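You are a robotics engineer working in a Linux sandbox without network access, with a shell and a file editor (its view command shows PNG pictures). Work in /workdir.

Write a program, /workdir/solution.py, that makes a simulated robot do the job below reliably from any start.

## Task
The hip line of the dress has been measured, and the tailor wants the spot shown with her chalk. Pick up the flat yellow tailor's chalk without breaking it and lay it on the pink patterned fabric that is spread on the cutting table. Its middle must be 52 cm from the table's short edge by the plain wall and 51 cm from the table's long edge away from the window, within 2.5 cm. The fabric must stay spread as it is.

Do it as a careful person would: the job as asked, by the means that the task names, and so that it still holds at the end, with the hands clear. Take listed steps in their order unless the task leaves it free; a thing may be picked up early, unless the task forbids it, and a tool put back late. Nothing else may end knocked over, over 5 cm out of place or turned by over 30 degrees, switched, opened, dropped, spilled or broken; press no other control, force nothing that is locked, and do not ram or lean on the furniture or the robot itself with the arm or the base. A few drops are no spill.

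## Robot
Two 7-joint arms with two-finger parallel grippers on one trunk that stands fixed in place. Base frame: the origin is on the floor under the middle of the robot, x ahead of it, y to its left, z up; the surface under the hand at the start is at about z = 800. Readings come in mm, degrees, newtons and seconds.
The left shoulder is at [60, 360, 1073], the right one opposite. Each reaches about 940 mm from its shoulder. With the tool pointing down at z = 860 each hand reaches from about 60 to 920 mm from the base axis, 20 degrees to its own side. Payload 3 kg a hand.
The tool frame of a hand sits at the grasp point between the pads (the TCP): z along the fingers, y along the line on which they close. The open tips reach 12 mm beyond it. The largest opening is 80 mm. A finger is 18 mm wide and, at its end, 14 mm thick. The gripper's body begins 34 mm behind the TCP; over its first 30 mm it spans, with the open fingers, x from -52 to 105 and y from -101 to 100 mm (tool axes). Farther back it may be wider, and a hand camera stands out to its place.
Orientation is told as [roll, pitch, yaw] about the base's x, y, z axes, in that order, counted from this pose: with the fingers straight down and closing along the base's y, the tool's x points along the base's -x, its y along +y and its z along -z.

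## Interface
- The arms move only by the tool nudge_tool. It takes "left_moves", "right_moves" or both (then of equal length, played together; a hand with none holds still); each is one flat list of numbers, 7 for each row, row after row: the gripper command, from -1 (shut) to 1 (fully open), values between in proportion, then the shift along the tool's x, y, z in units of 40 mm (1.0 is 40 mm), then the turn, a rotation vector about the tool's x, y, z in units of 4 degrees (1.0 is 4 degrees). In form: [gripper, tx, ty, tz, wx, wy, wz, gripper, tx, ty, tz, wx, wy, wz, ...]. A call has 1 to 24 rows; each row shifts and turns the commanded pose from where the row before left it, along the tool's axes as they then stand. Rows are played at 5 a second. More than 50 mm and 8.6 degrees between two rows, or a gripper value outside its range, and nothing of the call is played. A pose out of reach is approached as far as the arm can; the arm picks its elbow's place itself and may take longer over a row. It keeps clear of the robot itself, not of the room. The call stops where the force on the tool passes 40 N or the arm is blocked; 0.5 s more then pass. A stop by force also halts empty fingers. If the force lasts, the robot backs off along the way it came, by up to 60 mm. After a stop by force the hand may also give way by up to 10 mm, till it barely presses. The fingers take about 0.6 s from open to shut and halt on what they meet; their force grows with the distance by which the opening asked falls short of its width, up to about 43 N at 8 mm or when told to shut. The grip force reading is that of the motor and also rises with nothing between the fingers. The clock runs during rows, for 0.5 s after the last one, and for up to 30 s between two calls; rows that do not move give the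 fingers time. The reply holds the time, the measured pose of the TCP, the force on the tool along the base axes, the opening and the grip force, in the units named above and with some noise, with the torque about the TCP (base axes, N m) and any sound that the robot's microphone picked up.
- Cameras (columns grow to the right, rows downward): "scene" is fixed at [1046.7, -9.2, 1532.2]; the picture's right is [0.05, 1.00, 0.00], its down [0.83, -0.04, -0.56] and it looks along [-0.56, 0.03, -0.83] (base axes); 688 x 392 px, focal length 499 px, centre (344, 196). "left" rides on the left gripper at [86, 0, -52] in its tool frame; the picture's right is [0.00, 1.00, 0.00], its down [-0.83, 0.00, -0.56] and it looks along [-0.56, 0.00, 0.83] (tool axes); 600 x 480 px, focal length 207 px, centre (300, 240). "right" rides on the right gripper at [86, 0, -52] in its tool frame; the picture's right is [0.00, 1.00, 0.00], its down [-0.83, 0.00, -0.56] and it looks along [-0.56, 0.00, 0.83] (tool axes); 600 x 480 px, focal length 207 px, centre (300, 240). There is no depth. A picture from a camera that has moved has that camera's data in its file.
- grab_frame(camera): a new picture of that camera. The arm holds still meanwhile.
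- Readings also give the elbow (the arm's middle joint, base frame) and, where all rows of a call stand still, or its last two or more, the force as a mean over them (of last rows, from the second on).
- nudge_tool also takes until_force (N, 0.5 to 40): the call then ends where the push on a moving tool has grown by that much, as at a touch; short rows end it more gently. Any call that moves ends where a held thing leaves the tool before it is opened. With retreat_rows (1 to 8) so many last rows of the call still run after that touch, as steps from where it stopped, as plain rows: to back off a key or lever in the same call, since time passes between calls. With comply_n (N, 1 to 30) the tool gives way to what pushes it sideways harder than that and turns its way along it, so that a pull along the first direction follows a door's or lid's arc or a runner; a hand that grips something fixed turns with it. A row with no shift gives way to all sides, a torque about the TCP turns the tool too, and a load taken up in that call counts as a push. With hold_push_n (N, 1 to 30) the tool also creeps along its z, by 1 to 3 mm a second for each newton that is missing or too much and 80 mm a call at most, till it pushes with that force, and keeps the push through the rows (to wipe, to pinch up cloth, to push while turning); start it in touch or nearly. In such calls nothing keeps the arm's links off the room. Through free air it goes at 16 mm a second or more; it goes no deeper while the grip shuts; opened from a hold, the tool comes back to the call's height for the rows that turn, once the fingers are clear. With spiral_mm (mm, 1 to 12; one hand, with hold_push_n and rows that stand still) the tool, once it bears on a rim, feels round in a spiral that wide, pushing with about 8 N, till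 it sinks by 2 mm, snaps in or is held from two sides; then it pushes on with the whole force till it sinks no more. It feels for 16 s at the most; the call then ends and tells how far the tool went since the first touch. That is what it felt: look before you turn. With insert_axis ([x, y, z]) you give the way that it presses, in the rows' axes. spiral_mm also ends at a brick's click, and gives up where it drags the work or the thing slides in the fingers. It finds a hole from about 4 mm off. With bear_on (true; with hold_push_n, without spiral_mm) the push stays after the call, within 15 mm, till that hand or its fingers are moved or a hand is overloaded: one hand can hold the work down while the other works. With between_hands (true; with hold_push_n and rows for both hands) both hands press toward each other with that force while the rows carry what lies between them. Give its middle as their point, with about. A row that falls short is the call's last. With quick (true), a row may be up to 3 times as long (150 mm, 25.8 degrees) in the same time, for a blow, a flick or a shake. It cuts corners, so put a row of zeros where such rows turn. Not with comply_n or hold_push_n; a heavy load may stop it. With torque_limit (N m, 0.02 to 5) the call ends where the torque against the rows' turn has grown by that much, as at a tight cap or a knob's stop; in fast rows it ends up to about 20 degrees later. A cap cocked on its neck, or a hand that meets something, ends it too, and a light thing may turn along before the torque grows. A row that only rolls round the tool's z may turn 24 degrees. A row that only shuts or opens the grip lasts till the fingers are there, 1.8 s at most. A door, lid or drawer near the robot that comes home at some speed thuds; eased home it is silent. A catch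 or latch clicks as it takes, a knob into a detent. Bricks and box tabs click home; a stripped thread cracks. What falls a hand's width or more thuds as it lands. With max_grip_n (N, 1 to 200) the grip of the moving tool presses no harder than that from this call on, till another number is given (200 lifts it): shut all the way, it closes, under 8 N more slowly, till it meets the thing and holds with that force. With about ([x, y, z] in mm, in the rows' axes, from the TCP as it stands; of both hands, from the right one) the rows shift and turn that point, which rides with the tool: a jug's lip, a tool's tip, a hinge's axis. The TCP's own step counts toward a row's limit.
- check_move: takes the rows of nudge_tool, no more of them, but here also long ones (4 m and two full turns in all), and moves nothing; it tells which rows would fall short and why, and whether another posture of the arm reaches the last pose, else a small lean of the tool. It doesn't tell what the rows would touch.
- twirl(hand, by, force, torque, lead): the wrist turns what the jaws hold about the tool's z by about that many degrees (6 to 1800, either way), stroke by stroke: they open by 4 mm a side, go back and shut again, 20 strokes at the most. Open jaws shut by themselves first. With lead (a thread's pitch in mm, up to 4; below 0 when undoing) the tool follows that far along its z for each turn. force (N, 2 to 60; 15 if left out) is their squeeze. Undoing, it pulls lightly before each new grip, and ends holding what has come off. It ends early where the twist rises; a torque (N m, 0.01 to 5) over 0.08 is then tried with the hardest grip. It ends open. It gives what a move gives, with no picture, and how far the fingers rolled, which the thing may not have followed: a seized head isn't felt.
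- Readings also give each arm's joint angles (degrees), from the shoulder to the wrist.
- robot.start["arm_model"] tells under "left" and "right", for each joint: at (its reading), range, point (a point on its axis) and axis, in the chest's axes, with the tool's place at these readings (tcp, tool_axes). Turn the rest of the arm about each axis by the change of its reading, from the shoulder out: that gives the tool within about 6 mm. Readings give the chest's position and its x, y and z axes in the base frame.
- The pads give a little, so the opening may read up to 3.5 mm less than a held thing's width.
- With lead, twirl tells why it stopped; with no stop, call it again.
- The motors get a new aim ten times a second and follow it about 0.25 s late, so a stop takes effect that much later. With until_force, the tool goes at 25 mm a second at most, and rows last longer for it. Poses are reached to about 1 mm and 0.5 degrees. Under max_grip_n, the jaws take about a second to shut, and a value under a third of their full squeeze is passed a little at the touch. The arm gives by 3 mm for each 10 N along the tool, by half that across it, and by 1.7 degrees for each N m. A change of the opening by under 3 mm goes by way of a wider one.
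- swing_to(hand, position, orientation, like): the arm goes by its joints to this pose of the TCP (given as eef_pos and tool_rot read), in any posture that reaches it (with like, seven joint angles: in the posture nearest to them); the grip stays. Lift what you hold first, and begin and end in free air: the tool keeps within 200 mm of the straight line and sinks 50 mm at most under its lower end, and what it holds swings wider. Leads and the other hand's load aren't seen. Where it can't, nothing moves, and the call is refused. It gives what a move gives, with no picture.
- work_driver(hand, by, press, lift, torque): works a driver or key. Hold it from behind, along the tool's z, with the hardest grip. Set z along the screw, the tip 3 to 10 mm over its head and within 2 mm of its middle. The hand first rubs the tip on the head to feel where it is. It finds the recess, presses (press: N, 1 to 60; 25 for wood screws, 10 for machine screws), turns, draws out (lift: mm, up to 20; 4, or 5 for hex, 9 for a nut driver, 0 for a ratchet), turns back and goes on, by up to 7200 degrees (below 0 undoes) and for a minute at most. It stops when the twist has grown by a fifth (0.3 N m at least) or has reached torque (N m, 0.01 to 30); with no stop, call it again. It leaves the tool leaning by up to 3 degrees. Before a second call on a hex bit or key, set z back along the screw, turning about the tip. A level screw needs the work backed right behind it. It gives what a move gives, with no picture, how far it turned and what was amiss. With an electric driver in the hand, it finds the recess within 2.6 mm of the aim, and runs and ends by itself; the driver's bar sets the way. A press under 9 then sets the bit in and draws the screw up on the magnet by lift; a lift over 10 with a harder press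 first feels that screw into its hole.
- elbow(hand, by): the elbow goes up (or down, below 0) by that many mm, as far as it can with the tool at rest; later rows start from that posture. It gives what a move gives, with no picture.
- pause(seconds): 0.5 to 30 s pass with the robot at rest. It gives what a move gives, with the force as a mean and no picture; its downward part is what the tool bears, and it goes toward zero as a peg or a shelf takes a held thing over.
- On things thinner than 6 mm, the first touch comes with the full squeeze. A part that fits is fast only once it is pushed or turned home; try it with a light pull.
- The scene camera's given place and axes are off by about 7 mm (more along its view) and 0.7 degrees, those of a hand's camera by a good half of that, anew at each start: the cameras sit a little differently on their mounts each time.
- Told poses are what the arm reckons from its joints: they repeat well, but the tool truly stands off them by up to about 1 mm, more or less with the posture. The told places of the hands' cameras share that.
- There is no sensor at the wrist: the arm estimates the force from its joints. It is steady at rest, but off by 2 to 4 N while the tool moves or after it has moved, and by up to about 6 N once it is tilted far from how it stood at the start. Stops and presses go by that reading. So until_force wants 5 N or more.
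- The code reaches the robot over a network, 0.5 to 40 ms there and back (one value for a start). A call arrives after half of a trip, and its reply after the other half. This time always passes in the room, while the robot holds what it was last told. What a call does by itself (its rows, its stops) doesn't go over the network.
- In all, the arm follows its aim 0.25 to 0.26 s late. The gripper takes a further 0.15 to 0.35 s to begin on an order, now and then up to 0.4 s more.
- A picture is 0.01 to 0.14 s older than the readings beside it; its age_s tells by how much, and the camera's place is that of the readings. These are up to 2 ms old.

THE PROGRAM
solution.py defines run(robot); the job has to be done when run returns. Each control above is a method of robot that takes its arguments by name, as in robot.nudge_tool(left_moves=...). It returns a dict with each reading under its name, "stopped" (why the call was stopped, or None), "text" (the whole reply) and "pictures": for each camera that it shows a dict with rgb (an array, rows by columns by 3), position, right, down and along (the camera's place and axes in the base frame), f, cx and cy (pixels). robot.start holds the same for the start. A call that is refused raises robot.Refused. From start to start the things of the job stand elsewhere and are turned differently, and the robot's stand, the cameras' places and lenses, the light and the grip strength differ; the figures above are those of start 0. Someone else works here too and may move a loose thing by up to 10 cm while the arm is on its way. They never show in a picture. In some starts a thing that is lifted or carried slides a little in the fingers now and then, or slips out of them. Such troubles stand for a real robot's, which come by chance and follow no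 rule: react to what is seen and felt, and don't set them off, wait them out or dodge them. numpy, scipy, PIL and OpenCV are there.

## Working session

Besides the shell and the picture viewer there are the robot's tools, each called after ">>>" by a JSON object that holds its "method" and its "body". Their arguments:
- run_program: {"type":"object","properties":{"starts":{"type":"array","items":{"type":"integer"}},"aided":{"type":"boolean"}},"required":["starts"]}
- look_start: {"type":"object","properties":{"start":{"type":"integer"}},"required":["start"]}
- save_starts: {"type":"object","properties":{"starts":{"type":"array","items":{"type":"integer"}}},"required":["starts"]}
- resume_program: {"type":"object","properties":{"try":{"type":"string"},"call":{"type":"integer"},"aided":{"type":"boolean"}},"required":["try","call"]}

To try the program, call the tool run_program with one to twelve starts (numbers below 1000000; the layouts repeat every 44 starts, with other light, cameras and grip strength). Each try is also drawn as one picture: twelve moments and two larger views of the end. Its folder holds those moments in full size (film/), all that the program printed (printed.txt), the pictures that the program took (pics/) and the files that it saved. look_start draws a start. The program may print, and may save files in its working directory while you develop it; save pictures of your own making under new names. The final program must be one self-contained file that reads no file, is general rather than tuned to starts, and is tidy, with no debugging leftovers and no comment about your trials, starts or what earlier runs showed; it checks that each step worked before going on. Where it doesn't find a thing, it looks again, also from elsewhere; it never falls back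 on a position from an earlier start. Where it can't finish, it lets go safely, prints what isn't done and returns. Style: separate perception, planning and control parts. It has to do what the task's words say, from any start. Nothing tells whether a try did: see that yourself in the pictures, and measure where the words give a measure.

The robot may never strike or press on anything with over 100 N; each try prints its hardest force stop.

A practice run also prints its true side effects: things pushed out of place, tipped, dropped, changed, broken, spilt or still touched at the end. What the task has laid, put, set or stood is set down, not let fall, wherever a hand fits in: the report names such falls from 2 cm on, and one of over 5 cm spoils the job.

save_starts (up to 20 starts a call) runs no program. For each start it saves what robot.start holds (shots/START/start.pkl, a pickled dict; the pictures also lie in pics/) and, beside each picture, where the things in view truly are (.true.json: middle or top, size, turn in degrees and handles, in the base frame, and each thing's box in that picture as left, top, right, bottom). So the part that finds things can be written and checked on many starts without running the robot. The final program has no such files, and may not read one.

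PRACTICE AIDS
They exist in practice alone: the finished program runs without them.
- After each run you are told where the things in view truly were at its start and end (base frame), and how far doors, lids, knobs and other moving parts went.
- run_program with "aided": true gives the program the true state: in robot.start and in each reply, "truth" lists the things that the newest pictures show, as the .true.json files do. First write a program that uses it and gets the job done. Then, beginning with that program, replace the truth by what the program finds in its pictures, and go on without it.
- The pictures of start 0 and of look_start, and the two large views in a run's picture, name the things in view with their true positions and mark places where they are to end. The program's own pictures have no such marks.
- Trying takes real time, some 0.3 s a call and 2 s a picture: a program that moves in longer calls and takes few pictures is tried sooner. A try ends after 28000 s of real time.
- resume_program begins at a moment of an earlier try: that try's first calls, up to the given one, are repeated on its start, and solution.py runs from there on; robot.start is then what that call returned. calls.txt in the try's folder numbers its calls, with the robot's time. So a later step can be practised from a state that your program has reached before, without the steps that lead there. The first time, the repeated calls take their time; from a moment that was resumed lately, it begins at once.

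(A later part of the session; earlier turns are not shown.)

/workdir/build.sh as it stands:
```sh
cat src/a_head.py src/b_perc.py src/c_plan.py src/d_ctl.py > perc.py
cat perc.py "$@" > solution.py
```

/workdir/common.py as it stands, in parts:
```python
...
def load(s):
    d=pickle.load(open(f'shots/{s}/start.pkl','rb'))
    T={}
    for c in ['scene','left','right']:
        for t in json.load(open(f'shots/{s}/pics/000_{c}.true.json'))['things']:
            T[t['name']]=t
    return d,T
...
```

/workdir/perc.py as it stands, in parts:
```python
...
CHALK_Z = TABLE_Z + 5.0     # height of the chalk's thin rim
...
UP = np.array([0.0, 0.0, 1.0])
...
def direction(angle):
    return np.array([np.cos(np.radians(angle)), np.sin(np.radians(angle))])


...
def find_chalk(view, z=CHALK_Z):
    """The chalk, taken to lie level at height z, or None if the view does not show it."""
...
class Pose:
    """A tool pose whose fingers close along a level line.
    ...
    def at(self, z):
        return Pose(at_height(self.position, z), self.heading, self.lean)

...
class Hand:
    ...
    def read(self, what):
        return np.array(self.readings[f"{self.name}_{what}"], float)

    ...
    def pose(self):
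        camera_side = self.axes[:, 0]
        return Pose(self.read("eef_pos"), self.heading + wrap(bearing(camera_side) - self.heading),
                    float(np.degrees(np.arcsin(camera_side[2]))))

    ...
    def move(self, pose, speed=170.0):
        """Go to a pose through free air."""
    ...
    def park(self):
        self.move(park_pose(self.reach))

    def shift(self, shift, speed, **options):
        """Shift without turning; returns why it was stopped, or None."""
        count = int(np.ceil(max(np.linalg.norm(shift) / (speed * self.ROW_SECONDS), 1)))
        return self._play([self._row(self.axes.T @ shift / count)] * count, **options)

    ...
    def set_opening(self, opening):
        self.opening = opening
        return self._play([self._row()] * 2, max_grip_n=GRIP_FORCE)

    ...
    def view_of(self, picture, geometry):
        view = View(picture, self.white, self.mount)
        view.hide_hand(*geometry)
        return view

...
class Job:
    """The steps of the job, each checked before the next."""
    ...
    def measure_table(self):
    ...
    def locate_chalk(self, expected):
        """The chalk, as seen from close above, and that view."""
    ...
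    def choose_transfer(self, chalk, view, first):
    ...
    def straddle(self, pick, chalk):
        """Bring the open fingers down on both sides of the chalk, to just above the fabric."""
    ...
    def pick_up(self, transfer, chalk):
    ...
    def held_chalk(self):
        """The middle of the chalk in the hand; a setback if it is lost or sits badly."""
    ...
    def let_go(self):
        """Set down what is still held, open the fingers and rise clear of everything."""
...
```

>>> {"method": "run_program", "body": {"starts": [4,8,0,10,13,19], "aided": true}}

```text
start 4: the program ran to its end; ended at 72 s after 56 calls; force stops 0; side effects: none; picture: runs/010_start4/film.png
truly, at the start (base frame, mm): yellow tailor chalk middle [804.0, -42.0, 805.0], turned -29.0 degrees; cutting table top [835.0, 218.0, 800.0], turned -90.0 degrees; green tape measure middle [556.0, -260.0, 802.0], its own corners [[517.0, -197.0, 800.0], [571.0, -169.0, 800.0], [553.0, -173.0, 800.0], [499.0, -204.0, 800.0]], 97% lying open; pattern weight middle [680.0, -330.0, 821.0], turned -90.0 degrees; pattern weight middle [700.0, -415.0, 820.0], turned -90.0 degrees; pattern weight middle [810.0, -400.0, 820.0], turned -90.0 degrees
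truly, at the end (base frame, mm): yellow tailor chalk middle [741.0, 47.0, 805.0], turned 1.0 degrees; cutting table top [835.0, 218.0, 800.0], turned -90.0 degrees; pink wax print fabric middle [909.0, 90.0, 801.0], its own corners [[1187.0, -466.0, 800.0], [1187.0, 646.0, 800.0], [1184.0, 646.0, 801.0], [1185.0, -466.0, 801.0]], 50% lying open; green tape measure middle [556.0, -260.0, 802.0], its own corners [[517.0, -197.0, 800.0], [571.0, -169.0, 800.0], [553.0, -173.0, 800.0], [499.0, -204.0, 800.0]], 97% lying open; pattern weight middle [680.0, -330.0, 821.0], turned -90.0 degrees; curved ruler middle [777.0, 776.0, 801.0], turned -97.0 degrees; pattern weight middle [700.0, -415.0, 820.0], turned -90.0 degrees; pattern weight middle [810.0, -400.0, 820.0], turned -90.0 degrees
The spot is at x = 737, y = 48 mm.
Looking again: stopped in row 7 (right hand): the held thing left the tool; the commanded pose is now the measured one
The chalk lies on the fabric, 2 mm from the measured spot.
DBG min elbow y -357.0  grip [12.2, 12.4]

start 8: the program ran to its end; ended at 58 s after 37 calls; force stops 0; side effects: none; picture: runs/010_start8/film.png
truly, at the start (base frame, mm): yellow tailor chalk middle [886.0, -323.0, 805.0], turned 82.0 degrees; cutting table top [885.0, 218.0, 800.0], turned -90.0 degrees; green tape measure middle [606.0, -260.0, 802.0], its own corners [[567.0, -197.0, 800.0], [621.0, -168.0, 800.0], [603.0, -173.0, 800.0], [549.0, -203.0, 800.0]], 97% lying open; pattern weight middle [730.0, -330.0, 821.0], turned -90.0 degrees; pattern weight middle [750.0, -415.0, 820.0], turned -90.0 degrees; pattern weight middle [860.0, -400.0, 820.0], turned -90.0 degrees; pink wax print fabric middle [959.0, 90.0, 801.0], its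 own corners [[1237.0, -466.0, 800.0], [1237.0, 647.0, 800.0], [1235.0, 647.0, 801.0], [1235.0, -466.0, 801.0]], 50% lying open
truly, at the end (base frame, mm): yellow tailor chalk middle [784.0, 47.0, 805.0], turned 175.0 degrees; cutting table top [885.0, 218.0, 800.0], turned -90.0 degrees; pink wax print fabric middle [959.0, 91.0, 801.0], its own corners [[1237.0, -466.0, 800.0], [1237.0, 647.0, 800.0], [1235.0, 647.0, 801.0], [1235.0, -466.0, 801.0]], 50% lying open; green tape measure middle [606.0, -260.0, 802.0], its own corners [[567.0, -197.0, 800.0], [621.0, -168.0, 800.0], [603.0, -173.0, 800.0], [549.0, -203.0, 800.0]], 97% lying open; pattern weight middle [730.0, -330.0, 821.0], turned -90.0 degrees; pattern weight middle [750.0, -415.0, 820.0], turned -90.0 degrees; pattern weight middle [860.0, -400.0, 820.0], turned -90.0 degrees
truly, parts that move: light switch turns from -6 (shut) to 6 (open) degrees: 6 at the start, 6 to 6 on the way, 6 at the end
The spot is at x = 787, y = 47 mm.
The chalk lies on the fabric, 1 mm from the measured spot.
DBG min elbow y -352.9  grip [12.7]

start 0: the program ran to its end; ended at 48 s after 37 calls; force stops 0; side effects: none; picture: runs/010_start0/film.png
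truly, at the start (base frame, mm): yellow tailor chalk middle [794.0, -45.0, 806.0], turned 137.0 degrees; cutting table top [785.0, 218.0, 800.0], turned -90.0 degrees; pattern weight middle [630.0, -330.0, 821.0], turned -90.0 degrees; green tape measure middle [506.0, -260.0, 802.0], its own corners [[467.0, -197.0, 800.0], [521.0, -168.0, 800.0], [503.0, -173.0, 800.0], [449.0, -203.0, 800.0]], 97% lying open; pattern weight middle [650.0, -415.0, 820.0], turned -90.0 degrees; pattern weight middle [760.0, -400.0, 820.0], turned -90.0 degrees; pink wax print fabric middle [859.0, 90.0, 801.0], its own corners [[1137.0, -466.0, 800.0], [1137.0, 647.0, 800.0], [1135.0, 647.0, 801.0], [1135.0, -466.0, 801.0]], 50% lying open
truly, at the end (base frame, mm): yellow tailor chalk middle [689.0, 50.0, 805.0], turned 180.0 degrees; cutting table top [785.0, 218.0, 800.0], turned -90.0 degrees; pink wax print fabric middle [859.0, 90.0, 801.0], its own corners [[1137.0, -466.0, 800.0], [1136.0, 646.0, 800.0], [1134.0, 646.0, 801.0], [1135.0, -466.0, 801.0]], 50% lying open; green tape measure middle [506.0, -260.0, 802.0], its own corners [[467.0, -197.0, 800.0], [521.0, -168.0, 800.0], [503.0, -173.0, 800.0], [449.0, -203.0, 800.0]], 97% lying open; pattern weight middle [630.0, -330.0, 821.0], turned -90.0 degrees; curved ruler middle [727.0, 776.0, 801.0], turned -97.0 degrees; pattern weight middle [650.0, -415.0, 820.0], turned -90.0 degrees; pattern weight middle [760.0, -400.0, 820.0], turned -90.0 degrees
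The spot is at x = 693, y = 49 mm.
The chalk lies on the fabric, 1 mm from the measured spot.
DBG min elbow y -353.0  grip [12.9]

start 10: the program ran to its end; ended at 100 s after 76 calls; force stops 0; side effects: none; picture: runs/010_start10/film.png
truly, at the start (base frame, mm): yellow tailor chalk middle [797.0, -347.0, 805.0], turned -85.0 degrees; cutting table top [835.0, 168.0, 800.0], turned -90.0 degrees; green tape measure middle [556.0, -310.0, 802.0], its own corners [[517.0, -247.0, 800.0], [571.0, -219.0, 800.0], [553.0, -223.0, 800.0], [499.0, -254.0, 800.0]], 97% lying open; pattern weight middle [680.0, -380.0, 821.0], turned -90.0 degrees; pattern weight middle [700.0, -465.0, 820.0], turned -90.0 degrees; pattern weight middle [810.0, -450.0, 820.0], turned -90.0 degrees; pink wax print fabric middle [909.0, 40.0, 801.0], its own corners [[1187.0, -516.0, 800.0], [1187.0, 597.0, 800.0], [1185.0, 597.0, 801.0], [1185.0, -516.0, 801.0]], 50% lying open
truly, at the end (base frame, mm): yellow tailor chalk middle [747.0, 1.0, 805.0], turned -2.0 degrees; cutting table top [835.0, 168.0, 800.0], turned -90.0 degrees; pink wax print fabric middle [909.0, 40.0, 801.0], its own corners [[1187.0, -516.0, 800.0], [1187.0, 597.0, 800.0], [1185.0, 597.0, 801.0], [1185.0, -516.0, 801.0]], 50% lying open; green tape measure middle [556.0, -310.0, 802.0], its own corners [[517.0, -247.0, 800.0], [571.0, -219.0, 800.0], [553.0, -223.0, 800.0], [499.0, -254.0, 800.0]], 97% lying open; pattern weight middle [680.0, -380.0, 821.0], turned -90.0 degrees; curved ruler middle [777.0, 726.0, 801.0], turned -97.0 degrees; pattern weight middle [700.0, -465.0, 820.0], turned -90.0 degrees; pattern weight middle [810.0, -450.0, 820.0], turned -90.0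 degrees
The spot is at x = 743, y = 0 mm.
Looking again: stopped in row 19 (right hand): the held thing left the tool; the commanded pose is now the measured one
Looking again: stopped in row 4 (right hand): the held thing left the tool; the commanded pose is now the measured one
The chalk lies on the fabric, 2 mm from the measured spot.
DBG min elbow y -353.9  grip [12.0, 12.1, 12.1]

start 13: the program ran to its end; ended at 48 s after 36 calls; force stops 0; side effects: none; picture: runs/010_start13/film.png
truly, at the start (base frame, mm): yellow tailor chalk middle [853.0, -86.0, 806.0], turned 126.0 degrees; cutting table top [885.0, 218.0, 800.0], turned -90.0 degrees; green tape measure middle [606.0, -260.0, 802.0], its own corners [[567.0, -197.0, 800.0], [621.0, -169.0, 800.0], [603.0, -173.0, 800.0], [549.0, -204.0, 800.0]], 97% lying open; pattern weight middle [730.0, -330.0, 821.0], turned -90.0 degrees; pattern weight middle [750.0, -415.0, 820.0], turned -90.0 degrees; pattern weight middle [860.0, -400.0, 820.0], turned -90.0 degrees
truly, at the end (base frame, mm): yellow tailor chalk middle [786.0, 49.0, 805.0], turned 174.0 degrees; cutting table top [885.0, 218.0, 800.0], turned -90.0 degrees; pink wax print fabric middle [959.0, 90.0, 801.0], its own corners [[1237.0, -466.0, 800.0], [1237.0, 647.0, 800.0], [1235.0, 647.0, 801.0], [1235.0, -466.0, 801.0]], 50% lying open; green tape measure middle [606.0, -260.0, 802.0], its own corners [[567.0, -197.0, 800.0], [621.0, -169.0, 800.0], [603.0, -173.0, 800.0], [549.0, -204.0, 800.0]], 97% lying open; pattern weight middle [730.0, -330.0, 821.0], turned -90.0 degrees; pattern weight middle [750.0, -415.0, 820.0], turned -90.0 degrees; pattern weight middle [860.0, -400.0, 820.0], turned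 -90.0 degrees
The spot is at x = 789, y = 48 mm.
The chalk lies on the fabric, 1 mm from the measured spot.
DBG min elbow y -353.1  grip [13.8]

start 19: the program ran to its end; ended at 78 s after 56 calls; force stops 0; side effects: none; picture: runs/010_start19/film.png
truly, at the start (base frame, mm): yellow tailor chalk middle [890.0, -311.0, 805.0], turned 91.0 degrees; cutting table top [885.0, 218.0, 800.0], turned -90.0 degrees; green tape measure middle [606.0, -260.0, 802.0], its own corners [[567.0, -197.0, 800.0], [621.0, -169.0, 800.0], [603.0, -173.0, 800.0], [549.0, -204.0, 800.0]], 97% lying open; pattern weight middle [730.0, -330.0, 821.0], turned -90.0 degrees; pattern weight middle [750.0, -415.0, 820.0], turned -90.0 degrees; pattern weight middle [860.0, -400.0, 820.0], turned -90.0 degrees
truly, at the end (base frame, mm): yellow tailor chalk middle [790.0, 50.0, 805.0], turned 120.0 degrees; cutting table top [885.0, 218.0, 800.0], turned -90.0 degrees; pink wax print fabric middle [959.0, 90.0, 801.0], its own corners [[1237.0, -466.0, 800.0], [1237.0, 647.0, 800.0], [1235.0, 647.0, 801.0], [1235.0, -466.0, 801.0]], 50% lying open; green tape measure middle [606.0, -260.0, 802.0], its own corners [[567.0, -197.0, 800.0], [621.0, -169.0, 800.0], [603.0, -173.0, 800.0], [549.0, -204.0, 800.0]], 97% lying open; pattern weight middle [730.0, -330.0, 821.0], turned -90.0 degrees; pattern weight middle [750.0, -415.0, 820.0], turned -90.0 degrees; pattern weight middle [860.0, -400.0, 820.0], turned -90.0 degrees
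The spot is at x = 790, y = 48 mm.
Looking again: stopped in row 17 (right hand): the held thing left the tool; the commanded pose is now the measured one
The chalk lies on the fabric, 1 mm from the measured spot.
DBG min elbow y -356.1  grip [12.6, 13.2]
```

```bash
cd /workdir && for s in 4 10 19; do echo == $s; grep -n -B5 -A5 "left the tool" runs/010_start$s/trace.txt | cut -c1-175 | grep -v "w 6[56]"; done; python3 - <<'E'
import pickle
s,l=pickle.load(open('/workdir/runs/010_start10/log.pkl','rb'))
print([t for t in l[28][2].get('truth',[])+l[27][2].get('truth',[]) if 'chalk' in t['name']][:1])
E
```

```text
== 4
24-24 grab_frame taken ([805.0, -42.0, 805.0], -29.0, 0) 802.0
25-25 34.4 r 2  [800.7, -38.3, 814.6] [0.1, 4.8, -178.1] F [0.0, 0.1, -1.7] w 52.1 12.2 el -223.0  
26-26 36.1 r 6  [801.1, -38.5, 846.8] [0.1, 4.8, -178.1] F [-0.1, 0.2, -1.7] w 52.1 13.0 el -224.0  
27-27 grab_frame taken ([805.0, -42.0, 837.0], -29.0, 0) 802.0
28:28 38.1 r 7  [741.7, 42.7, 846.9] [0.2, 5.4, -150.8] F [-0.3, -0.3, -1.4] w 48.1 0.0 el -203.1 row 7 (right hand): the held thing left the tool; the comma 
32-32 grab_frame taken ([749.0, 29.0, 805.0], -13.0, 0) 802.0
33-33 check_move every row is in reach ([749.0, 29.0, 805.0], -13.0, 0) 802.0
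== 10
24-24 grab_frame taken ([797.0, -347.0, 805.0], -85.0, 0) 802.0
25-25 35.9 r 2  [799.5, -340.9, 814.4] [0.0, -0.2, 124.6] F [0.7, 0.1, -0.7] w 52.0 12.0 el -313.1  
26-26 37.6 r 6  [799.3, -341.1, 846.3] [0.1, -0.2, 124.6] F [1.3, -0.6, -0.3] w 52.0 11.7 el -313.8  
27-27 grab_frame taken ([798.0, -346.0, 837.0], -85.0, 0) 802.0
28:28 42.0 r 21  [750.0, -39.7, 845.0] [0.3, 0.2, -162.7] F [1.9, 0.7, -0.6] w 49.2 0.0 el -228.9 row 19 (right hand): the held thing left the tool; the comm 
32-32 grab_frame taken ([757.0, -53.0, 805.0], -17.0, 0) 802.0
33-33 check_move every row is in reach ([757.0, -53.0, 805.0], -17.0, 0) 802.0
--
44-44 grab_frame taken ([757.0, -53.0, 805.0], -17.0, 0) 802.0
45-45 63.6 r 2  [749.8, -50.2, 814.4] [0.0, -0.1, -168.5] F [1.3, 0.3, -0.9] w 52.0 12.1 el -231.9  
46-46 65.3 r 6  [749.8, -50.2, 846.6] [0.0, 0.0, -168.5] F [1.2, -0.9, -0.2] w 52.0 11.8 el -235.1  
47-47 grab_frame taken ([757.0, -53.0, 837.0], -17.0, 0) 802.0
48:48 66.8 r 4  [743.1, -0.7, 847.3] [-0.3, -0.2, -152.6] F [1.4, -0.1, 1.0] w 49.2 0.0 el -221.0 row 4 (right hand): the held thing left the tool; the comma 
52-52 grab_frame taken ([750.0, -8.0, 805.0], -4.0, 0) 802.0
53-53 check_move every row is in reach ([750.0, -8.0, 805.0], -4.0, 0) 802.0
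== 19
24-24 grab_frame taken ([890.0, -311.0, 805.0], 91.0, 0) 803.0
25-25 36.9 r 2  [897.0, -310.4, 815.5] [0.1, 13.1, -165.4] F [-0.2, 1.9, -3.5] w 52.4 12.6 el -343.0  
26-26 38.6 r 6  [896.8, -310.2, 847.6] [0.1, 13.2, -165.4] F [0.7, 0.3, -1.1] w 52.4 12.1 el -344.0  
27-27 grab_frame taken ([890.0, -311.0, 837.0], 91.0, 0) 802.0
28:28 42.6 r 22  [818.0, -42.6, 847.9] [0.0, 13.0, -154.5] F [-1.8, 1.5, -2.1] w 49.5 0.1 el -242.2 row 17 (right hand): the held thing left the tool; the comm 
32-32 grab_frame taken ([812.0, -54.0, 805.0], 98.0, 0) 802.0
33-33 check_move every row is in reach ([812.0, -54.0, 805.0], 98.0, 0) 802.0
[{'name': 'yellow tailor chalk', 'centre': [757.0, -53.0, 805.0], 'size': [53.0, 55.0, 8.0], 'yaw': -17.0, 'tilt': 0, 'foot_top_z': [801.0, 809.0]}]
```

```bash
cd /workdir && cat > x_carry.py <<'E'

def EXTRA(robot):
    job=Job(robot); job.hands['left'].park(); views=job.measure_table()
    place=next(c.middle for c in (find_chalk(v) for v in views) if c)
    h=job.hand; legs=0
    while legs<12:
        chalk,view=job.locate_chalk(place); tr=job.choose_transfer(chalk,view,False); out=[]
        try:
            job.pick_up(tr,chalk); t0=h.readings['t']
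            A=tr.lay.at(job.grip_z+32); B=Pose(A.position+(-20,-130,0),A.heading-40,A.lean)
            while legs<12:
                r=robot.grab_frame(camera='right'); t=[t for t in r['truth'] if 'chalk' in t['name']][0]
                c=find_chalk(h.view_of(r['pictures']['right'],h.geometry),CHALK_Z+h.pose.position[2]-job.grip_z)
                out.append('%.1f/%d/%.1f/%.3f'%(h.pose.position[2]-t['centre'][2],t['tilt'],(c.middle-h.pose.position[:2])@direction(h.heading),c.size))
                legs+=1; h.move(A if legs%2 else B,90)
        except Setback as e: out.append('LOST at %.1f'%(h.readings['t']))
        print('lean',tr.pick.lean,'F',h.read('grip_force'),' '.join(out))
        place=h.pose.pinch; job.let_go()
E
sh build.sh src/z_debug.py x_carry.py
```

```text
(no output)
```

>>> {"method": "run_program", "body": {"starts": [1,12,4,10], "aided": true}}

```text
start 1: the program ran to its end; ended at 159 s after 130 calls; force stops 0; side effects: none; picture: runs/011_start1/film.png
truly, at the start (base frame, mm): yellow tailor chalk middle [733.0, -159.0, 805.0], turned -107.0 degrees; cutting table top [835.0, 218.0, 800.0], turned -90.0 degrees; green tape measure middle [556.0, -260.0, 802.0], its own corners [[517.0, -197.0, 800.0], [571.0, -169.0, 800.0], [553.0, -173.0, 800.0], [499.0, -204.0, 800.0]], 97% lying open; pattern weight middle [680.0, -330.0, 821.0], turned -90.0 degrees; pattern weight middle [700.0, -415.0, 820.0], turned -90.0 degrees; pattern weight middle [810.0, -400.0, 820.0], turned -90.0 degrees
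truly, at the end (base frame, mm): yellow tailor chalk middle [718.0, -81.0, 805.0], turned -98.0 degrees; cutting table top [835.0, 218.0, 800.0], turned -90.0 degrees; green tape measure middle [556.0, -260.0, 802.0], its own corners [[517.0, -197.0, 800.0], [571.0, -169.0, 800.0], [553.0, -173.0, 800.0], [499.0, -204.0, 800.0]], 97% lying open; pattern weight middle [680.0, -330.0, 821.0], turned -90.0 degrees; pink wax print fabric middle [909.0, 90.0, 801.0], its own corners [[1187.0, -466.0, 800.0], [1187.0, 647.0, 800.0], [1185.0, 647.0, 801.0], [1185.0, -466.0, 801.0]], 50% lying open; pattern weight middle [810.0, -400.0, 820.0], turned -90.0 degrees; pattern weight middle [700.0, -415.0, 820.0], turned -90.0 degrees; curved ruler middle [777.0, 776.0, 801.0], turned -97.0 degrees
The spot is at x = 738, y = 50 mm.
lean 0.0 F 0.0 8.6/0/1.3/0.981 LOST at 37.0
lean 0.0 F 0.1 LOST at 59.3
lean 0.0 F 0.0 8.9/0/3.2/0.981 9.7/1/3.6/0.972 LOST at 85.1
lean 0.0 F 0.0 8.7/0/-2.9/0.991 9.7/1/-2.1/0.983 9.7/0/-2.5/1.001 9.5/0/-1.8/0.971 9.7/0/-2.8/0.999 9.7/0/-2.1/0.981 9.8/0/-2.3/0.993 LOST at 124.2
lean 0.0 F 12.3 9.3/0/-1.9/0.989 9.5/0/-2.2/1.004
DBG min elbow y -352.0  grip [13.4, 12.0, 13.2, 12.7, 13.1]

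start 12: the program ran to its end; ended at 141 s after 112 calls; force stops 0; side effects: none; picture: runs/011_start12/film.png
truly, at the start (base frame, mm): yellow tailor chalk middle [739.0, -137.0, 805.0], turned 69.0 degrees; cutting table top [835.0, 168.0, 800.0], turned -90.0 degrees; green tape measure middle [556.0, -310.0, 802.0], its own corners [[517.0, -247.0, 800.0], [571.0, -218.0, 800.0], [553.0, -223.0, 800.0], [499.0, -253.0, 800.0]], 97% lying open; pattern weight middle [680.0, -380.0, 821.0], turned -90.0 degrees; pattern weight middle [700.0, -465.0, 820.0], turned -90.0 degrees; pattern weight middle [810.0, -450.0, 820.0], turned -90.0 degrees; pink wax print fabric middle [909.0, 41.0, 801.0], its own corners [[1187.0, -516.0, 800.0], [1187.0, 597.0, 800.0], [1185.0, 597.0, 801.0], [1185.0, -516.0, 801.0]], 50% lying open
truly, at the end (base frame, mm): yellow tailor chalk middle [720.0, -131.0, 805.0], turned 75.0 degrees; cutting table top [835.0, 168.0, 800.0], turned -90.0 degrees; green tape measure middle [556.0, -310.0, 802.0], its own corners [[517.0, -247.0, 800.0], [571.0, -218.0, 800.0], [553.0, -223.0, 800.0], [499.0, -253.0, 800.0]], 97% lying open; pattern weight middle [680.0, -380.0, 821.0], turned -90.0 degrees; pink wax print fabric middle [909.0, 40.0, 801.0], its own corners [[1187.0, -516.0, 800.0], [1187.0, 597.0, 800.0], [1185.0, 597.0, 801.0], [1185.0, -516.0, 801.0]], 50% lying open; pattern weight middle [810.0, -450.0, 820.0], turned -90.0 degrees; pattern weight middle [700.0, -465.0, 820.0], turned -90.0 degrees; curved ruler middle [777.0, 726.0, 801.0], turned -97.0 degrees
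The spot is at x = 741, y = -2 mm.
lean 0.0 F 0.0 9.8/0/2.4/0.986 9.1/0/2.1/0.991 LOST at 42.0
lean 0.0 F 0.0 9.3/0/0.5/0.991 9.5/0/0.4/0.993 9.5/0/0.5/0.991 8.8/0/0.5/0.997 9.4/0/0.3/0.991 9.6/0/0.2/0.999 LOST at 79.3
lean 0.0 F 0.1 9.1/0/0.6/0.994 9.2/1/0.5/1.003 9.3/0/1.5/0.987 LOST at 108.7
lean 0.0 F 12.4 9.3/0/-2.2/0.998
DBG min elbow y -353.0  grip [11.8, 12.2, 12.2, 11.6]

start 4: the program ran to its end; ended at 111 s after 91 calls; force stops 0; side effects: yellow tailor chalk was let fall 3 cm into its place; picture: runs/011_start4/film.png
truly, at the start (base frame, mm): yellow tailor chalk middle [804.0, -42.0, 805.0], turned -29.0 degrees; cutting table top [835.0, 218.0, 800.0], turned -90.0 degrees; green tape measure middle [556.0, -260.0, 802.0], its own corners [[517.0, -197.0, 800.0], [571.0, -169.0, 800.0], [553.0, -173.0, 800.0], [499.0, -204.0, 800.0]], 97% lying open; pattern weight middle [680.0, -330.0, 821.0], turned -90.0 degrees; pattern weight middle [700.0, -415.0, 820.0], turned -90.0 degrees; pattern weight middle [810.0, -400.0, 820.0], turned -90.0 degrees
truly, at the end (base frame, mm): yellow tailor chalk middle [730.0, -20.0, 805.0], turned -21.0 degrees; cutting table top [835.0, 218.0, 800.0], turned -90.0 degrees; pink wax print fabric middle [909.0, 90.0, 801.0], its own corners [[1187.0, -466.0, 800.0], [1187.0, 647.0, 800.0], [1185.0, 647.0, 801.0], [1185.0, -466.0, 801.0]], 50% lying open; green tape measure middle [556.0, -260.0, 802.0], its own corners [[517.0, -197.0, 800.0], [571.0, -169.0, 800.0], [553.0, -173.0, 800.0], [499.0, -204.0, 800.0]], 97% lying open; pattern weight middle [680.0, -330.0, 821.0], turned -90.0 degrees; pattern weight middle [810.0, -400.0, 820.0], turned -90.0 degrees; pattern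 weight middle [700.0, -415.0, 820.0], turned -90.0 degrees; curved ruler middle [777.0, 776.0, 801.0], turned -97.0 degrees
The spot is at x = 737, y = 48 mm.
lean 5.0 F 0.1 9.5/0/-0.2/1.027 8.9/0/-0.2/1.013 9.6/0/0.2/1.010 9.7/0/-0.1/1.011 LOST at 44.5
lean 0.0 F 0.1 9.1/0/-1.9/1.033 9.4/0/-0.9/1.019 8.4/0/-0.2/0.988 8.7/0/-1.7/1.033 8.8/0/-0.8/1.002 8.3/0/-1.6/1.025 LOST at 81.1
lean 0.0 F 0.1 9.4/0/-1.1/1.014 8.9/0/-1.6/1.025 LOST at 107.9
DBG min elbow y -356.9  grip [12.3, 12.8, 13.3]

start 10: the program ran to its end; ended at 98 s after 74 calls; force stops 0; side effects: none; picture: runs/011_start10/film.png
truly, at the start (base frame, mm): yellow tailor chalk middle [797.0, -347.0, 805.0], turned -85.0 degrees; cutting table top [835.0, 168.0, 800.0], turned -90.0 degrees; green tape measure middle [556.0, -310.0, 802.0], its own corners [[517.0, -247.0, 800.0], [571.0, -219.0, 800.0], [553.0, -223.0, 800.0], [499.0, -254.0, 800.0]], 97% lying open; pattern weight middle [680.0, -380.0, 821.0], turned -90.0 degrees; pattern weight middle [700.0, -465.0, 820.0], turned -90.0 degrees; pattern weight middle [810.0, -450.0, 820.0], turned -90.0 degrees; pink wax print fabric middle [909.0, 40.0, 801.0], its own corners [[1187.0, -516.0, 800.0], [1187.0, 597.0, 800.0], [1185.0, 597.0, 801.0], [1185.0, -516.0, 801.0]], 50% lying open
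truly, at the end (base frame, mm): yellow tailor chalk middle [724.0, -130.0, 805.0], turned -102.0 degrees; cutting table top [835.0, 168.0, 800.0], turned -90.0 degrees; green tape measure middle [556.0, -310.0, 802.0], its own corners [[517.0, -247.0, 800.0], [571.0, -219.0, 800.0], [553.0, -223.0, 800.0], [499.0, -254.0, 800.0]], 97% lying open; pink wax print fabric middle [909.0, 40.0, 801.0], its own corners [[1187.0, -516.0, 800.0], [1187.0, 597.0, 800.0], [1185.0, 597.0, 801.0], [1185.0, -516.0, 801.0]], 50% lying open; pattern weight middle [680.0, -380.0, 821.0], turned -90.0 degrees; pattern weight middle [810.0, -450.0, 820.0], turned -90.0 degrees; pattern weight middle [700.0, -465.0, 820.0], turned -90.0 degrees; curved ruler middle [777.0, 726.0, 801.0], turned -97.0 degrees
The spot is at x = 743, y = 1 mm.
lean 0.0 F 0.0 9.4/0/-3.3/0.998 9.0/0/-3.3/0.992 LOST at 43.6
lean 0.0 F 11.9 9.6/0/-0.9/0.982 9.2/0/-1.6/0.992 9.6/0/-1.0/0.985 9.7/0/-0.9/0.988 9.2/0/-1.0/0.983 9.6/1/-1.0/0.983 8.8/0/-1.3/0.988 8.9/0/-1.2/0.990 9.2/0/-0.9/0.981 8.9/0/-1.0/0.990
DBG min elbow y -353.9  grip [12.0, 11.8]
```

```bash
cd /workdir && cat > x_carry.py <<'E'

CONFIGS=[('F28',28,0.8,90,45.0),('deep',15,-2.5,90,47.5),('slow',15,0.8,30,47.5),('F5',5,0.8,90,47.5)]
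def EXTRA(robot):
    global GRIP_FORCE,HOLD_OPENING
    job=Job(robot); job.hands['left'].park(); views=job.measure_table()
    place=next(c.middle for c in (find_chalk(v) for v in views) if c)
    h=job.hand
    for name,GRIP_FORCE,dz,speed,HOLD_OPENING in CONFIGS:
      legs=0; out=[]
      while legs<20:
        chalk,view=job.locate_chalk(place); tr=job.choose_transfer(chalk,view,False); l0=legs
        try:
            job.straddle(tr.pick,chalk); job.grip_z=h.pose.position[2]
            if dz<0: h.shift((dz-0.8)*UP,5)
            h.set_opening(HOLD_OPENING); out.append('[z%.1f>%.1f Fz%.0f g%.0f w%.1f'%(job.grip_z,h.pose.position[2],h.read('wrist_force')[2],h.read('grip_force'),h.read('width')))
            legs+=1;h.shift(32*UP,30); job.held_chalk()
            A=tr.lay.at(job.grip_z+32); B=Pose(A.position+(-20,-130,0),A.heading-40,A.lean)
            while legs<20:
                legs+=1; h.move(A if legs%2 else B,speed)
            out.append('ok %d]'%(legs-l0))
        except Setback as e: out.append('LOST %d]'%(legs-l0)); legs+=legs==l0
        place=h.pose.pinch; job.let_go()
      print(name,' '.join(out))
E
sh build.sh src/z_debug.py x_carry.py; sed -i "s/,'grip',\[max.*<58\])/)/" src/z_debug.py;  sh build.sh src/z_debug.py x_carry.py; python3 -c "import solution"
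```

```text
(no output)
```

>>> {"method": "run_program", "body": {"starts": [1,12,17], "aided": true}}

```text
start 1: the program ran to its end; ended at 650 s after 444 calls; force stops 0; side effects: none; picture: runs/012_start1/film.png
truly, at the start (base frame, mm): yellow tailor chalk middle [733.0, -159.0, 805.0], turned -107.0 degrees; cutting table top [835.0, 218.0, 800.0], turned -90.0 degrees; green tape measure middle [556.0, -260.0, 802.0], its own corners [[517.0, -197.0, 800.0], [571.0, -169.0, 800.0], [553.0, -173.0, 800.0], [499.0, -204.0, 800.0]], 97% lying open; pattern weight middle [680.0, -330.0, 821.0], turned -90.0 degrees; pattern weight middle [700.0, -415.0, 820.0], turned -90.0 degrees; pattern weight middle [810.0, -400.0, 820.0], turned -90.0 degrees
truly, at the end (base frame, mm): yellow tailor chalk middle [733.0, 27.0, 805.0], turned 174.0 degrees; cutting table top [835.0, 218.0, 800.0], turned -90.0 degrees; pink wax print fabric middle [906.0, 84.0, 801.0], its own corners [[1186.0, -465.0, 800.0], [1175.0, 641.0, 800.0], [1173.0, 641.0, 801.0], [1184.0, -465.0, 801.0]], 50% lying open; green tape measure middle [556.0, -260.0, 802.0], its own corners [[517.0, -197.0, 800.0], [571.0, -169.0, 800.0], [553.0, -173.0, 800.0], [499.0, -204.0, 800.0]], 97% lying open; pattern weight middle [680.0, -329.0, 821.0], turned -90.0 degrees; curved ruler middle [777.0, 776.0, 801.0], turned -97.0 degrees; pattern weight middle [810.0, -400.0, 820.0], turned -90.0 degrees; pattern weight middle [700.0, -414.0, 820.0], turned -89.0 degrees
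The spot is at x = 738, y = 50 mm.
F28 [z814.3>814.4 Fz1 g26 w51.8 LOST 3] [z814.1>814.2 Fz2 g26 w51.8 LOST 3] [z815.0>814.4 Fz0 g27 w51.8 LOST 3] [z814.3>814.3 Fz-0 g25 w51.8 LOST 5] [z814.2>814.3 Fz2 g27 w51.8 LOST 4] [z814.3>814.4 Fz0 g27 w51.8 ok 2]
deep [z814.3>814.0 Fz3 g13 w52.2 LOST 3] [z814.3>814.0 Fz7 g12 w52.2 LOST 7] [z814.3>814.0 Fz4 g13 w52.2 LOST 4] [z814.9>814.1 Fz6 g13 w52.2 LOST 2] [z814.3>814.1 Fz4 g13 w52.2 ok 4]
slow [z814.4>814.5 Fz1 g13 w52.2 LOST 16] [z814.3>814.4 Fz1 g12 w52.2 ok 4]
F5 [z814.2>814.2 Fz1 g5 w52.5 LOST 5] [z814.0>814.1 Fz1 g5 w52.5 LOST 3] [z814.2>814.3 Fz1 g5 w52.5 LOST 7] [z814.4>814.5 Fz2 g4 w52.5 LOST 3] [z814.5>814.5 Fz1 g3 w52.5 LOST 1] [z814.3>814.4 Fz-0 g4 w52.5 ok 1]
DBG min elbow y -353.0

start 12: the program crashed; ended at 73 s after 68 calls; force stops 0; side effects: none; picture: runs/012_start12/film.png
truly, at the start (base frame, mm): yellow tailor chalk middle [739.0, -137.0, 805.0], turned 69.0 degrees; cutting table top [835.0, 168.0, 800.0], turned -90.0 degrees; green tape measure middle [556.0, -310.0, 802.0], its own corners [[517.0, -247.0, 800.0], [571.0, -218.0, 800.0], [553.0, -223.0, 800.0], [499.0, -253.0, 800.0]], 97% lying open; pattern weight middle [680.0, -380.0, 821.0], turned -90.0 degrees; pattern weight middle [700.0, -465.0, 820.0], turned -90.0 degrees; pattern weight middle [810.0, -450.0, 820.0], turned -90.0 degrees; pink wax print fabric middle [909.0, 41.0, 801.0], its own corners [[1187.0, -516.0, 800.0], [1187.0, 597.0, 800.0], [1185.0, 597.0, 801.0], [1185.0, -516.0, 801.0]], 50% lying open
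truly, at the end (base frame, mm): yellow tailor chalk middle [719.0, -148.0, 827.0], turned -107.0 degrees; cutting table top [835.0, 168.0, 800.0], turned -90.0 degrees; green tape measure middle [556.0, -310.0, 802.0], its own corners [[517.0, -247.0, 800.0], [571.0, -218.0, 800.0], [553.0, -223.0, 800.0], [499.0, -253.0, 800.0]], 97% lying open; pattern weight middle [680.0, -380.0, 821.0], turned -90.0 degrees; pattern weight middle [700.0, -465.0, 820.0], turned -90.0 degrees; pattern weight middle [810.0, -450.0, 820.0], turned -90.0 degrees; pink wax print fabric middle [909.0, 40.0, 801.0], its own corners [[1187.0, -516.0, 800.0], [1187.0, 597.0, 800.0], [1185.0, 597.0, 801.0], [1185.0, -516.0, 801.0]], 50% lying open; curved ruler middle [777.0, 726.0, 801.0], turned -97.0 degrees
The spot is at x = 741, y = -2 mm.
DBG min elbow y -353.0 
Traceback (most recent call last):
  File "solution.py", line 914, in run
    try: EXTRA(W())
         ~~~~~^^^^^
  File "solution.py", line 929, in EXTRA
    chalk,view=job.locate_chalk(place); tr=job.choose_transfer(chalk,view,False); l0=legs
               ~~~~~~~~~~~~~~~~^^^^^^^
  File "solution.py", line 797, in locate_chalk
    raise Unfinished("the chalk is nowhere to be seen")
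<run_path>.Unfinished: the chalk is nowhere to be seen

start 17: the program ran to its end; ended at 634 s after 445 calls; force stops 0; side effects: none; picture: runs/012_start17/film.png
truly, at the start (base frame, mm): yellow tailor chalk middle [665.0, -182.0, 805.0], turned 54.0 degrees; cutting table top [785.0, 218.0, 800.0], turned -90.0 degrees; pattern weight middle [630.0, -330.0, 821.0], turned -90.0 degrees; green tape measure middle [506.0, -260.0, 802.0], its own corners [[467.0, -197.0, 800.0], [521.0, -168.0, 800.0], [503.0, -173.0, 800.0], [449.0, -203.0, 800.0]], 97% lying open; pattern weight middle [650.0, -415.0, 820.0], turned -90.0 degrees; pattern weight middle [760.0, -400.0, 820.0], turned -90.0 degrees; pink wax print fabric middle [859.0, 91.0, 801.0], its own corners [[1137.0, -466.0, 800.0], [1137.0, 647.0, 800.0], [1135.0, 647.0, 801.0], [1135.0, -466.0, 801.0]], 50% lying open
truly, at the end (base frame, mm): yellow tailor chalk middle [679.0, -78.0, 805.0], turned 22.0 degrees; cutting table top [785.0, 218.0, 800.0], turned -90.0 degrees; pink wax print fabric middle [856.0, 85.0, 801.0], its own corners [[1135.0, -465.0, 800.0], [1127.0, 642.0, 800.0], [1125.0, 642.0, 801.0], [1133.0, -465.0, 801.0]], 50% lying open; green tape measure middle [506.0, -260.0, 802.0], its own corners [[467.0, -197.0, 800.0], [521.0, -168.0, 800.0], [503.0, -173.0, 800.0], [449.0, -203.0, 800.0]], 97% lying open; pattern weight middle [630.0, -329.0, 821.0], turned -90.0 degrees; pattern weight middle [760.0, -399.0, 820.0], turned -90.0 degrees; pattern weight middle [650.0, -413.0, 820.0], turned -90.0 degrees; curved ruler middle [727.0, 776.0, 801.0], turned -97.0 degrees
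The spot is at x = 694, y = 49 mm.
F28 [z814.0>814.1 Fz1 g30 w51.6 LOST 2] [z814.1>814.3 Fz1 g30 w51.6 LOST 10] [z814.3>814.4 Fz2 g31 w51.6 LOST 5] [z814.1>814.2 Fz0 g30 w51.6 ok 3]
deep [z814.2>813.9 Fz6 g14 w52.2 LOST 4] [z814.5>814.0 Fz4 g14 w51.9 LOST 3] [z814.3>814.0 Fz3 g12 w52.2 LOST 3] [z814.3>814.0 Fz4 g14 w52.2 LOST 5] [z814.0>813.8 Fz5 g14 w52.2 ok 5]
slow [z814.4>814.4 Fz0 g13 w51.9 LOST 4] [z814.4>814.4 Fz1 g14 w51.9 LOST 2] [z814.4>814.5 Fz1 g14 w52.2 LOST 5] [z814.3>814.4 Fz0 g14 w52.2 ok 9]
F5 [z814.2>814.3 Fz-1 g5 w52.5 LOST 3] [z814.1>814.2 Fz-0 g6 w52.5 LOST 7] [z814.0>814.1 Fz1 g6 w52.5 LOST 2] [z814.2>814.3 Fz0 g6 w52.5 LOST 3] [z814.3>814.4 Fz-1 g7 w52.5 LOST 2] [z815.0>814.3 Fz-0 g7 w52.5 ok 3]
DBG min elbow y -353.2
```

```bash
cd /workdir && sed -n '25,68p' runs/012_start12/trace.txt | cut -c1-170 | head -22; grep -n grab runs/012_start12/trace.txt | cut -d: -f1 | tr '\n' ' '
```

```text
25 33.7 r 2  [738.1, -136.4, 814.4] [0.0, -0.1, 158.2] F [-0.2, 0.4, 0.5] w 51.8 23.8 el -252.0  
26 35.4 r 6  [737.6, -136.3, 846.4] [0.0, -0.1, 158.2] F [0.6, 0.2, 0.3] w 51.8 24.5 el -255.9  
27 grab_frame taken ([739.0, -137.0, 837.0], 69.0, 0) 802.0
28 36.9 r 3  [721.3, -132.1, 847.2] [0.0, 0.0, 167.5] F [0.6, -1.2, 0.3] w 46.0 0.0 el -259.0 row 3 (right hand): the held thing left the tool; the comma 
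29 38.0 r 2  [721.4, -132.1, 847.2] [0.0, 0.0, 167.5] F [0.7, -1.2, 0.4] w 66.0 0.1 el -259.0  
30 39.5 r 5  [721.0, -132.7, 904.6] [0.0, 0.0, 167.5] F [1.2, -0.9, 0.0] w 66.0 0.0 el -267.1  
31 41.5 r 7  [646.0, -158.1, 925.2] [0.1, 25.2, -160.6] F [-0.5, 0.7, 0.5] w 66.0 0.0 el -308.9  
32 grab_frame taken ([719.0, -148.0, 827.0], -107.0, 102) 802.0
33 grab_frame taken ([719.0, -148.0, 827.0], -107.0, 102) 802.0
34 43.0 r 3  [610.3, -212.4, 925.1] [-0.3, 24.7, -165.5] F [0.2, 0.7, 0.3] w 66.0 0.0 el -327.1  
35 grab_frame taken ([719.0, -148.0, 827.0], -107.0, 102) 802.0
36 44.6 r 5  [621.5, -264.0, 1040.5] [0.1, 25.2, -170.3] F [-1.2, -0.5, -0.2] w 66.0 0.1 el -349.2  
37 grab_frame taken ([719.0, -148.0, 827.0], -107.0, 102) None
38 grab_frame taken ([719.0, -148.0, 827.0], -107.0, 102) None
39 46.4 r 5  [610.3, -213.0, 924.9] [0.2, 24.9, -165.0] F [-1.1, -0.7, -0.3] w 66.0 0.1 el -323.1  
40 grab_frame taken ([719.0, -148.0, 827.0], -107.0, 102) 802.0
41 48.6 r 8  [621.6, -41.1, 1040.2] [0.0, 25.2, -150.6] F [-0.9, 0.4, 1.0] w 66.0 0.1 el -300.9  
42 grab_frame taken ([719.0, -148.0, 827.0], -107.0, 102) 802.0
43 50.7 r 7  [648.5, -175.2, 924.8] [-0.3, 25.0, -162.5] F [-0.4, -0.5, 0.6] w 66.0 0.0 el -311.0  
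44 grab_frame taken ([719.0, -148.0, 827.0], -107.0, 102) 802.0
45 grab_frame taken ([719.0, -148.0, 827.0], -107.0, 102) 802.0
46 52.1 r 3  [611.2, -213.2, 925.2] [0.2, 25.1, -165.0] F [-0.1, 0.4, 0.1] w 66.0 0.1 el -324.0  
3 5 7 9 11 15 18 24 27 32 33 35 37 38 40 42 44 45 47 49 50 52 54 56 57 59 61 62 64 66 68 
```

View /workdir/runs/012_start12/film.png

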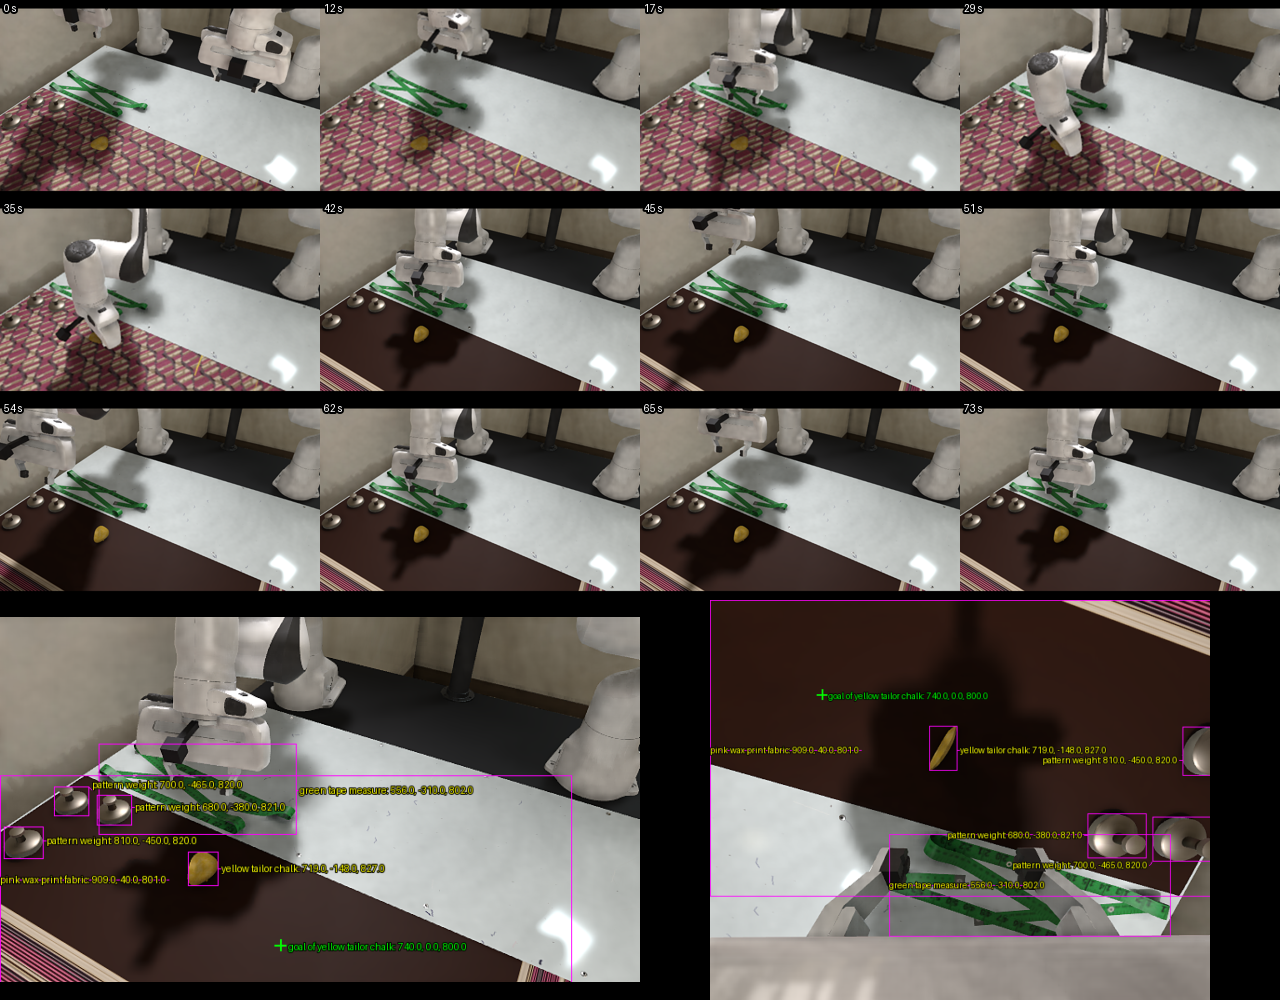

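```bash
cd /workdir && sed -i "s/^CONFIGS=.*/CONFIGS=[('base',10,0.8,90,47.5)]/; s/legs<20/legs<26/g" x_carry.py && sh build.sh src/z_debug.py x_carry.py
```

```text
(no output)
```

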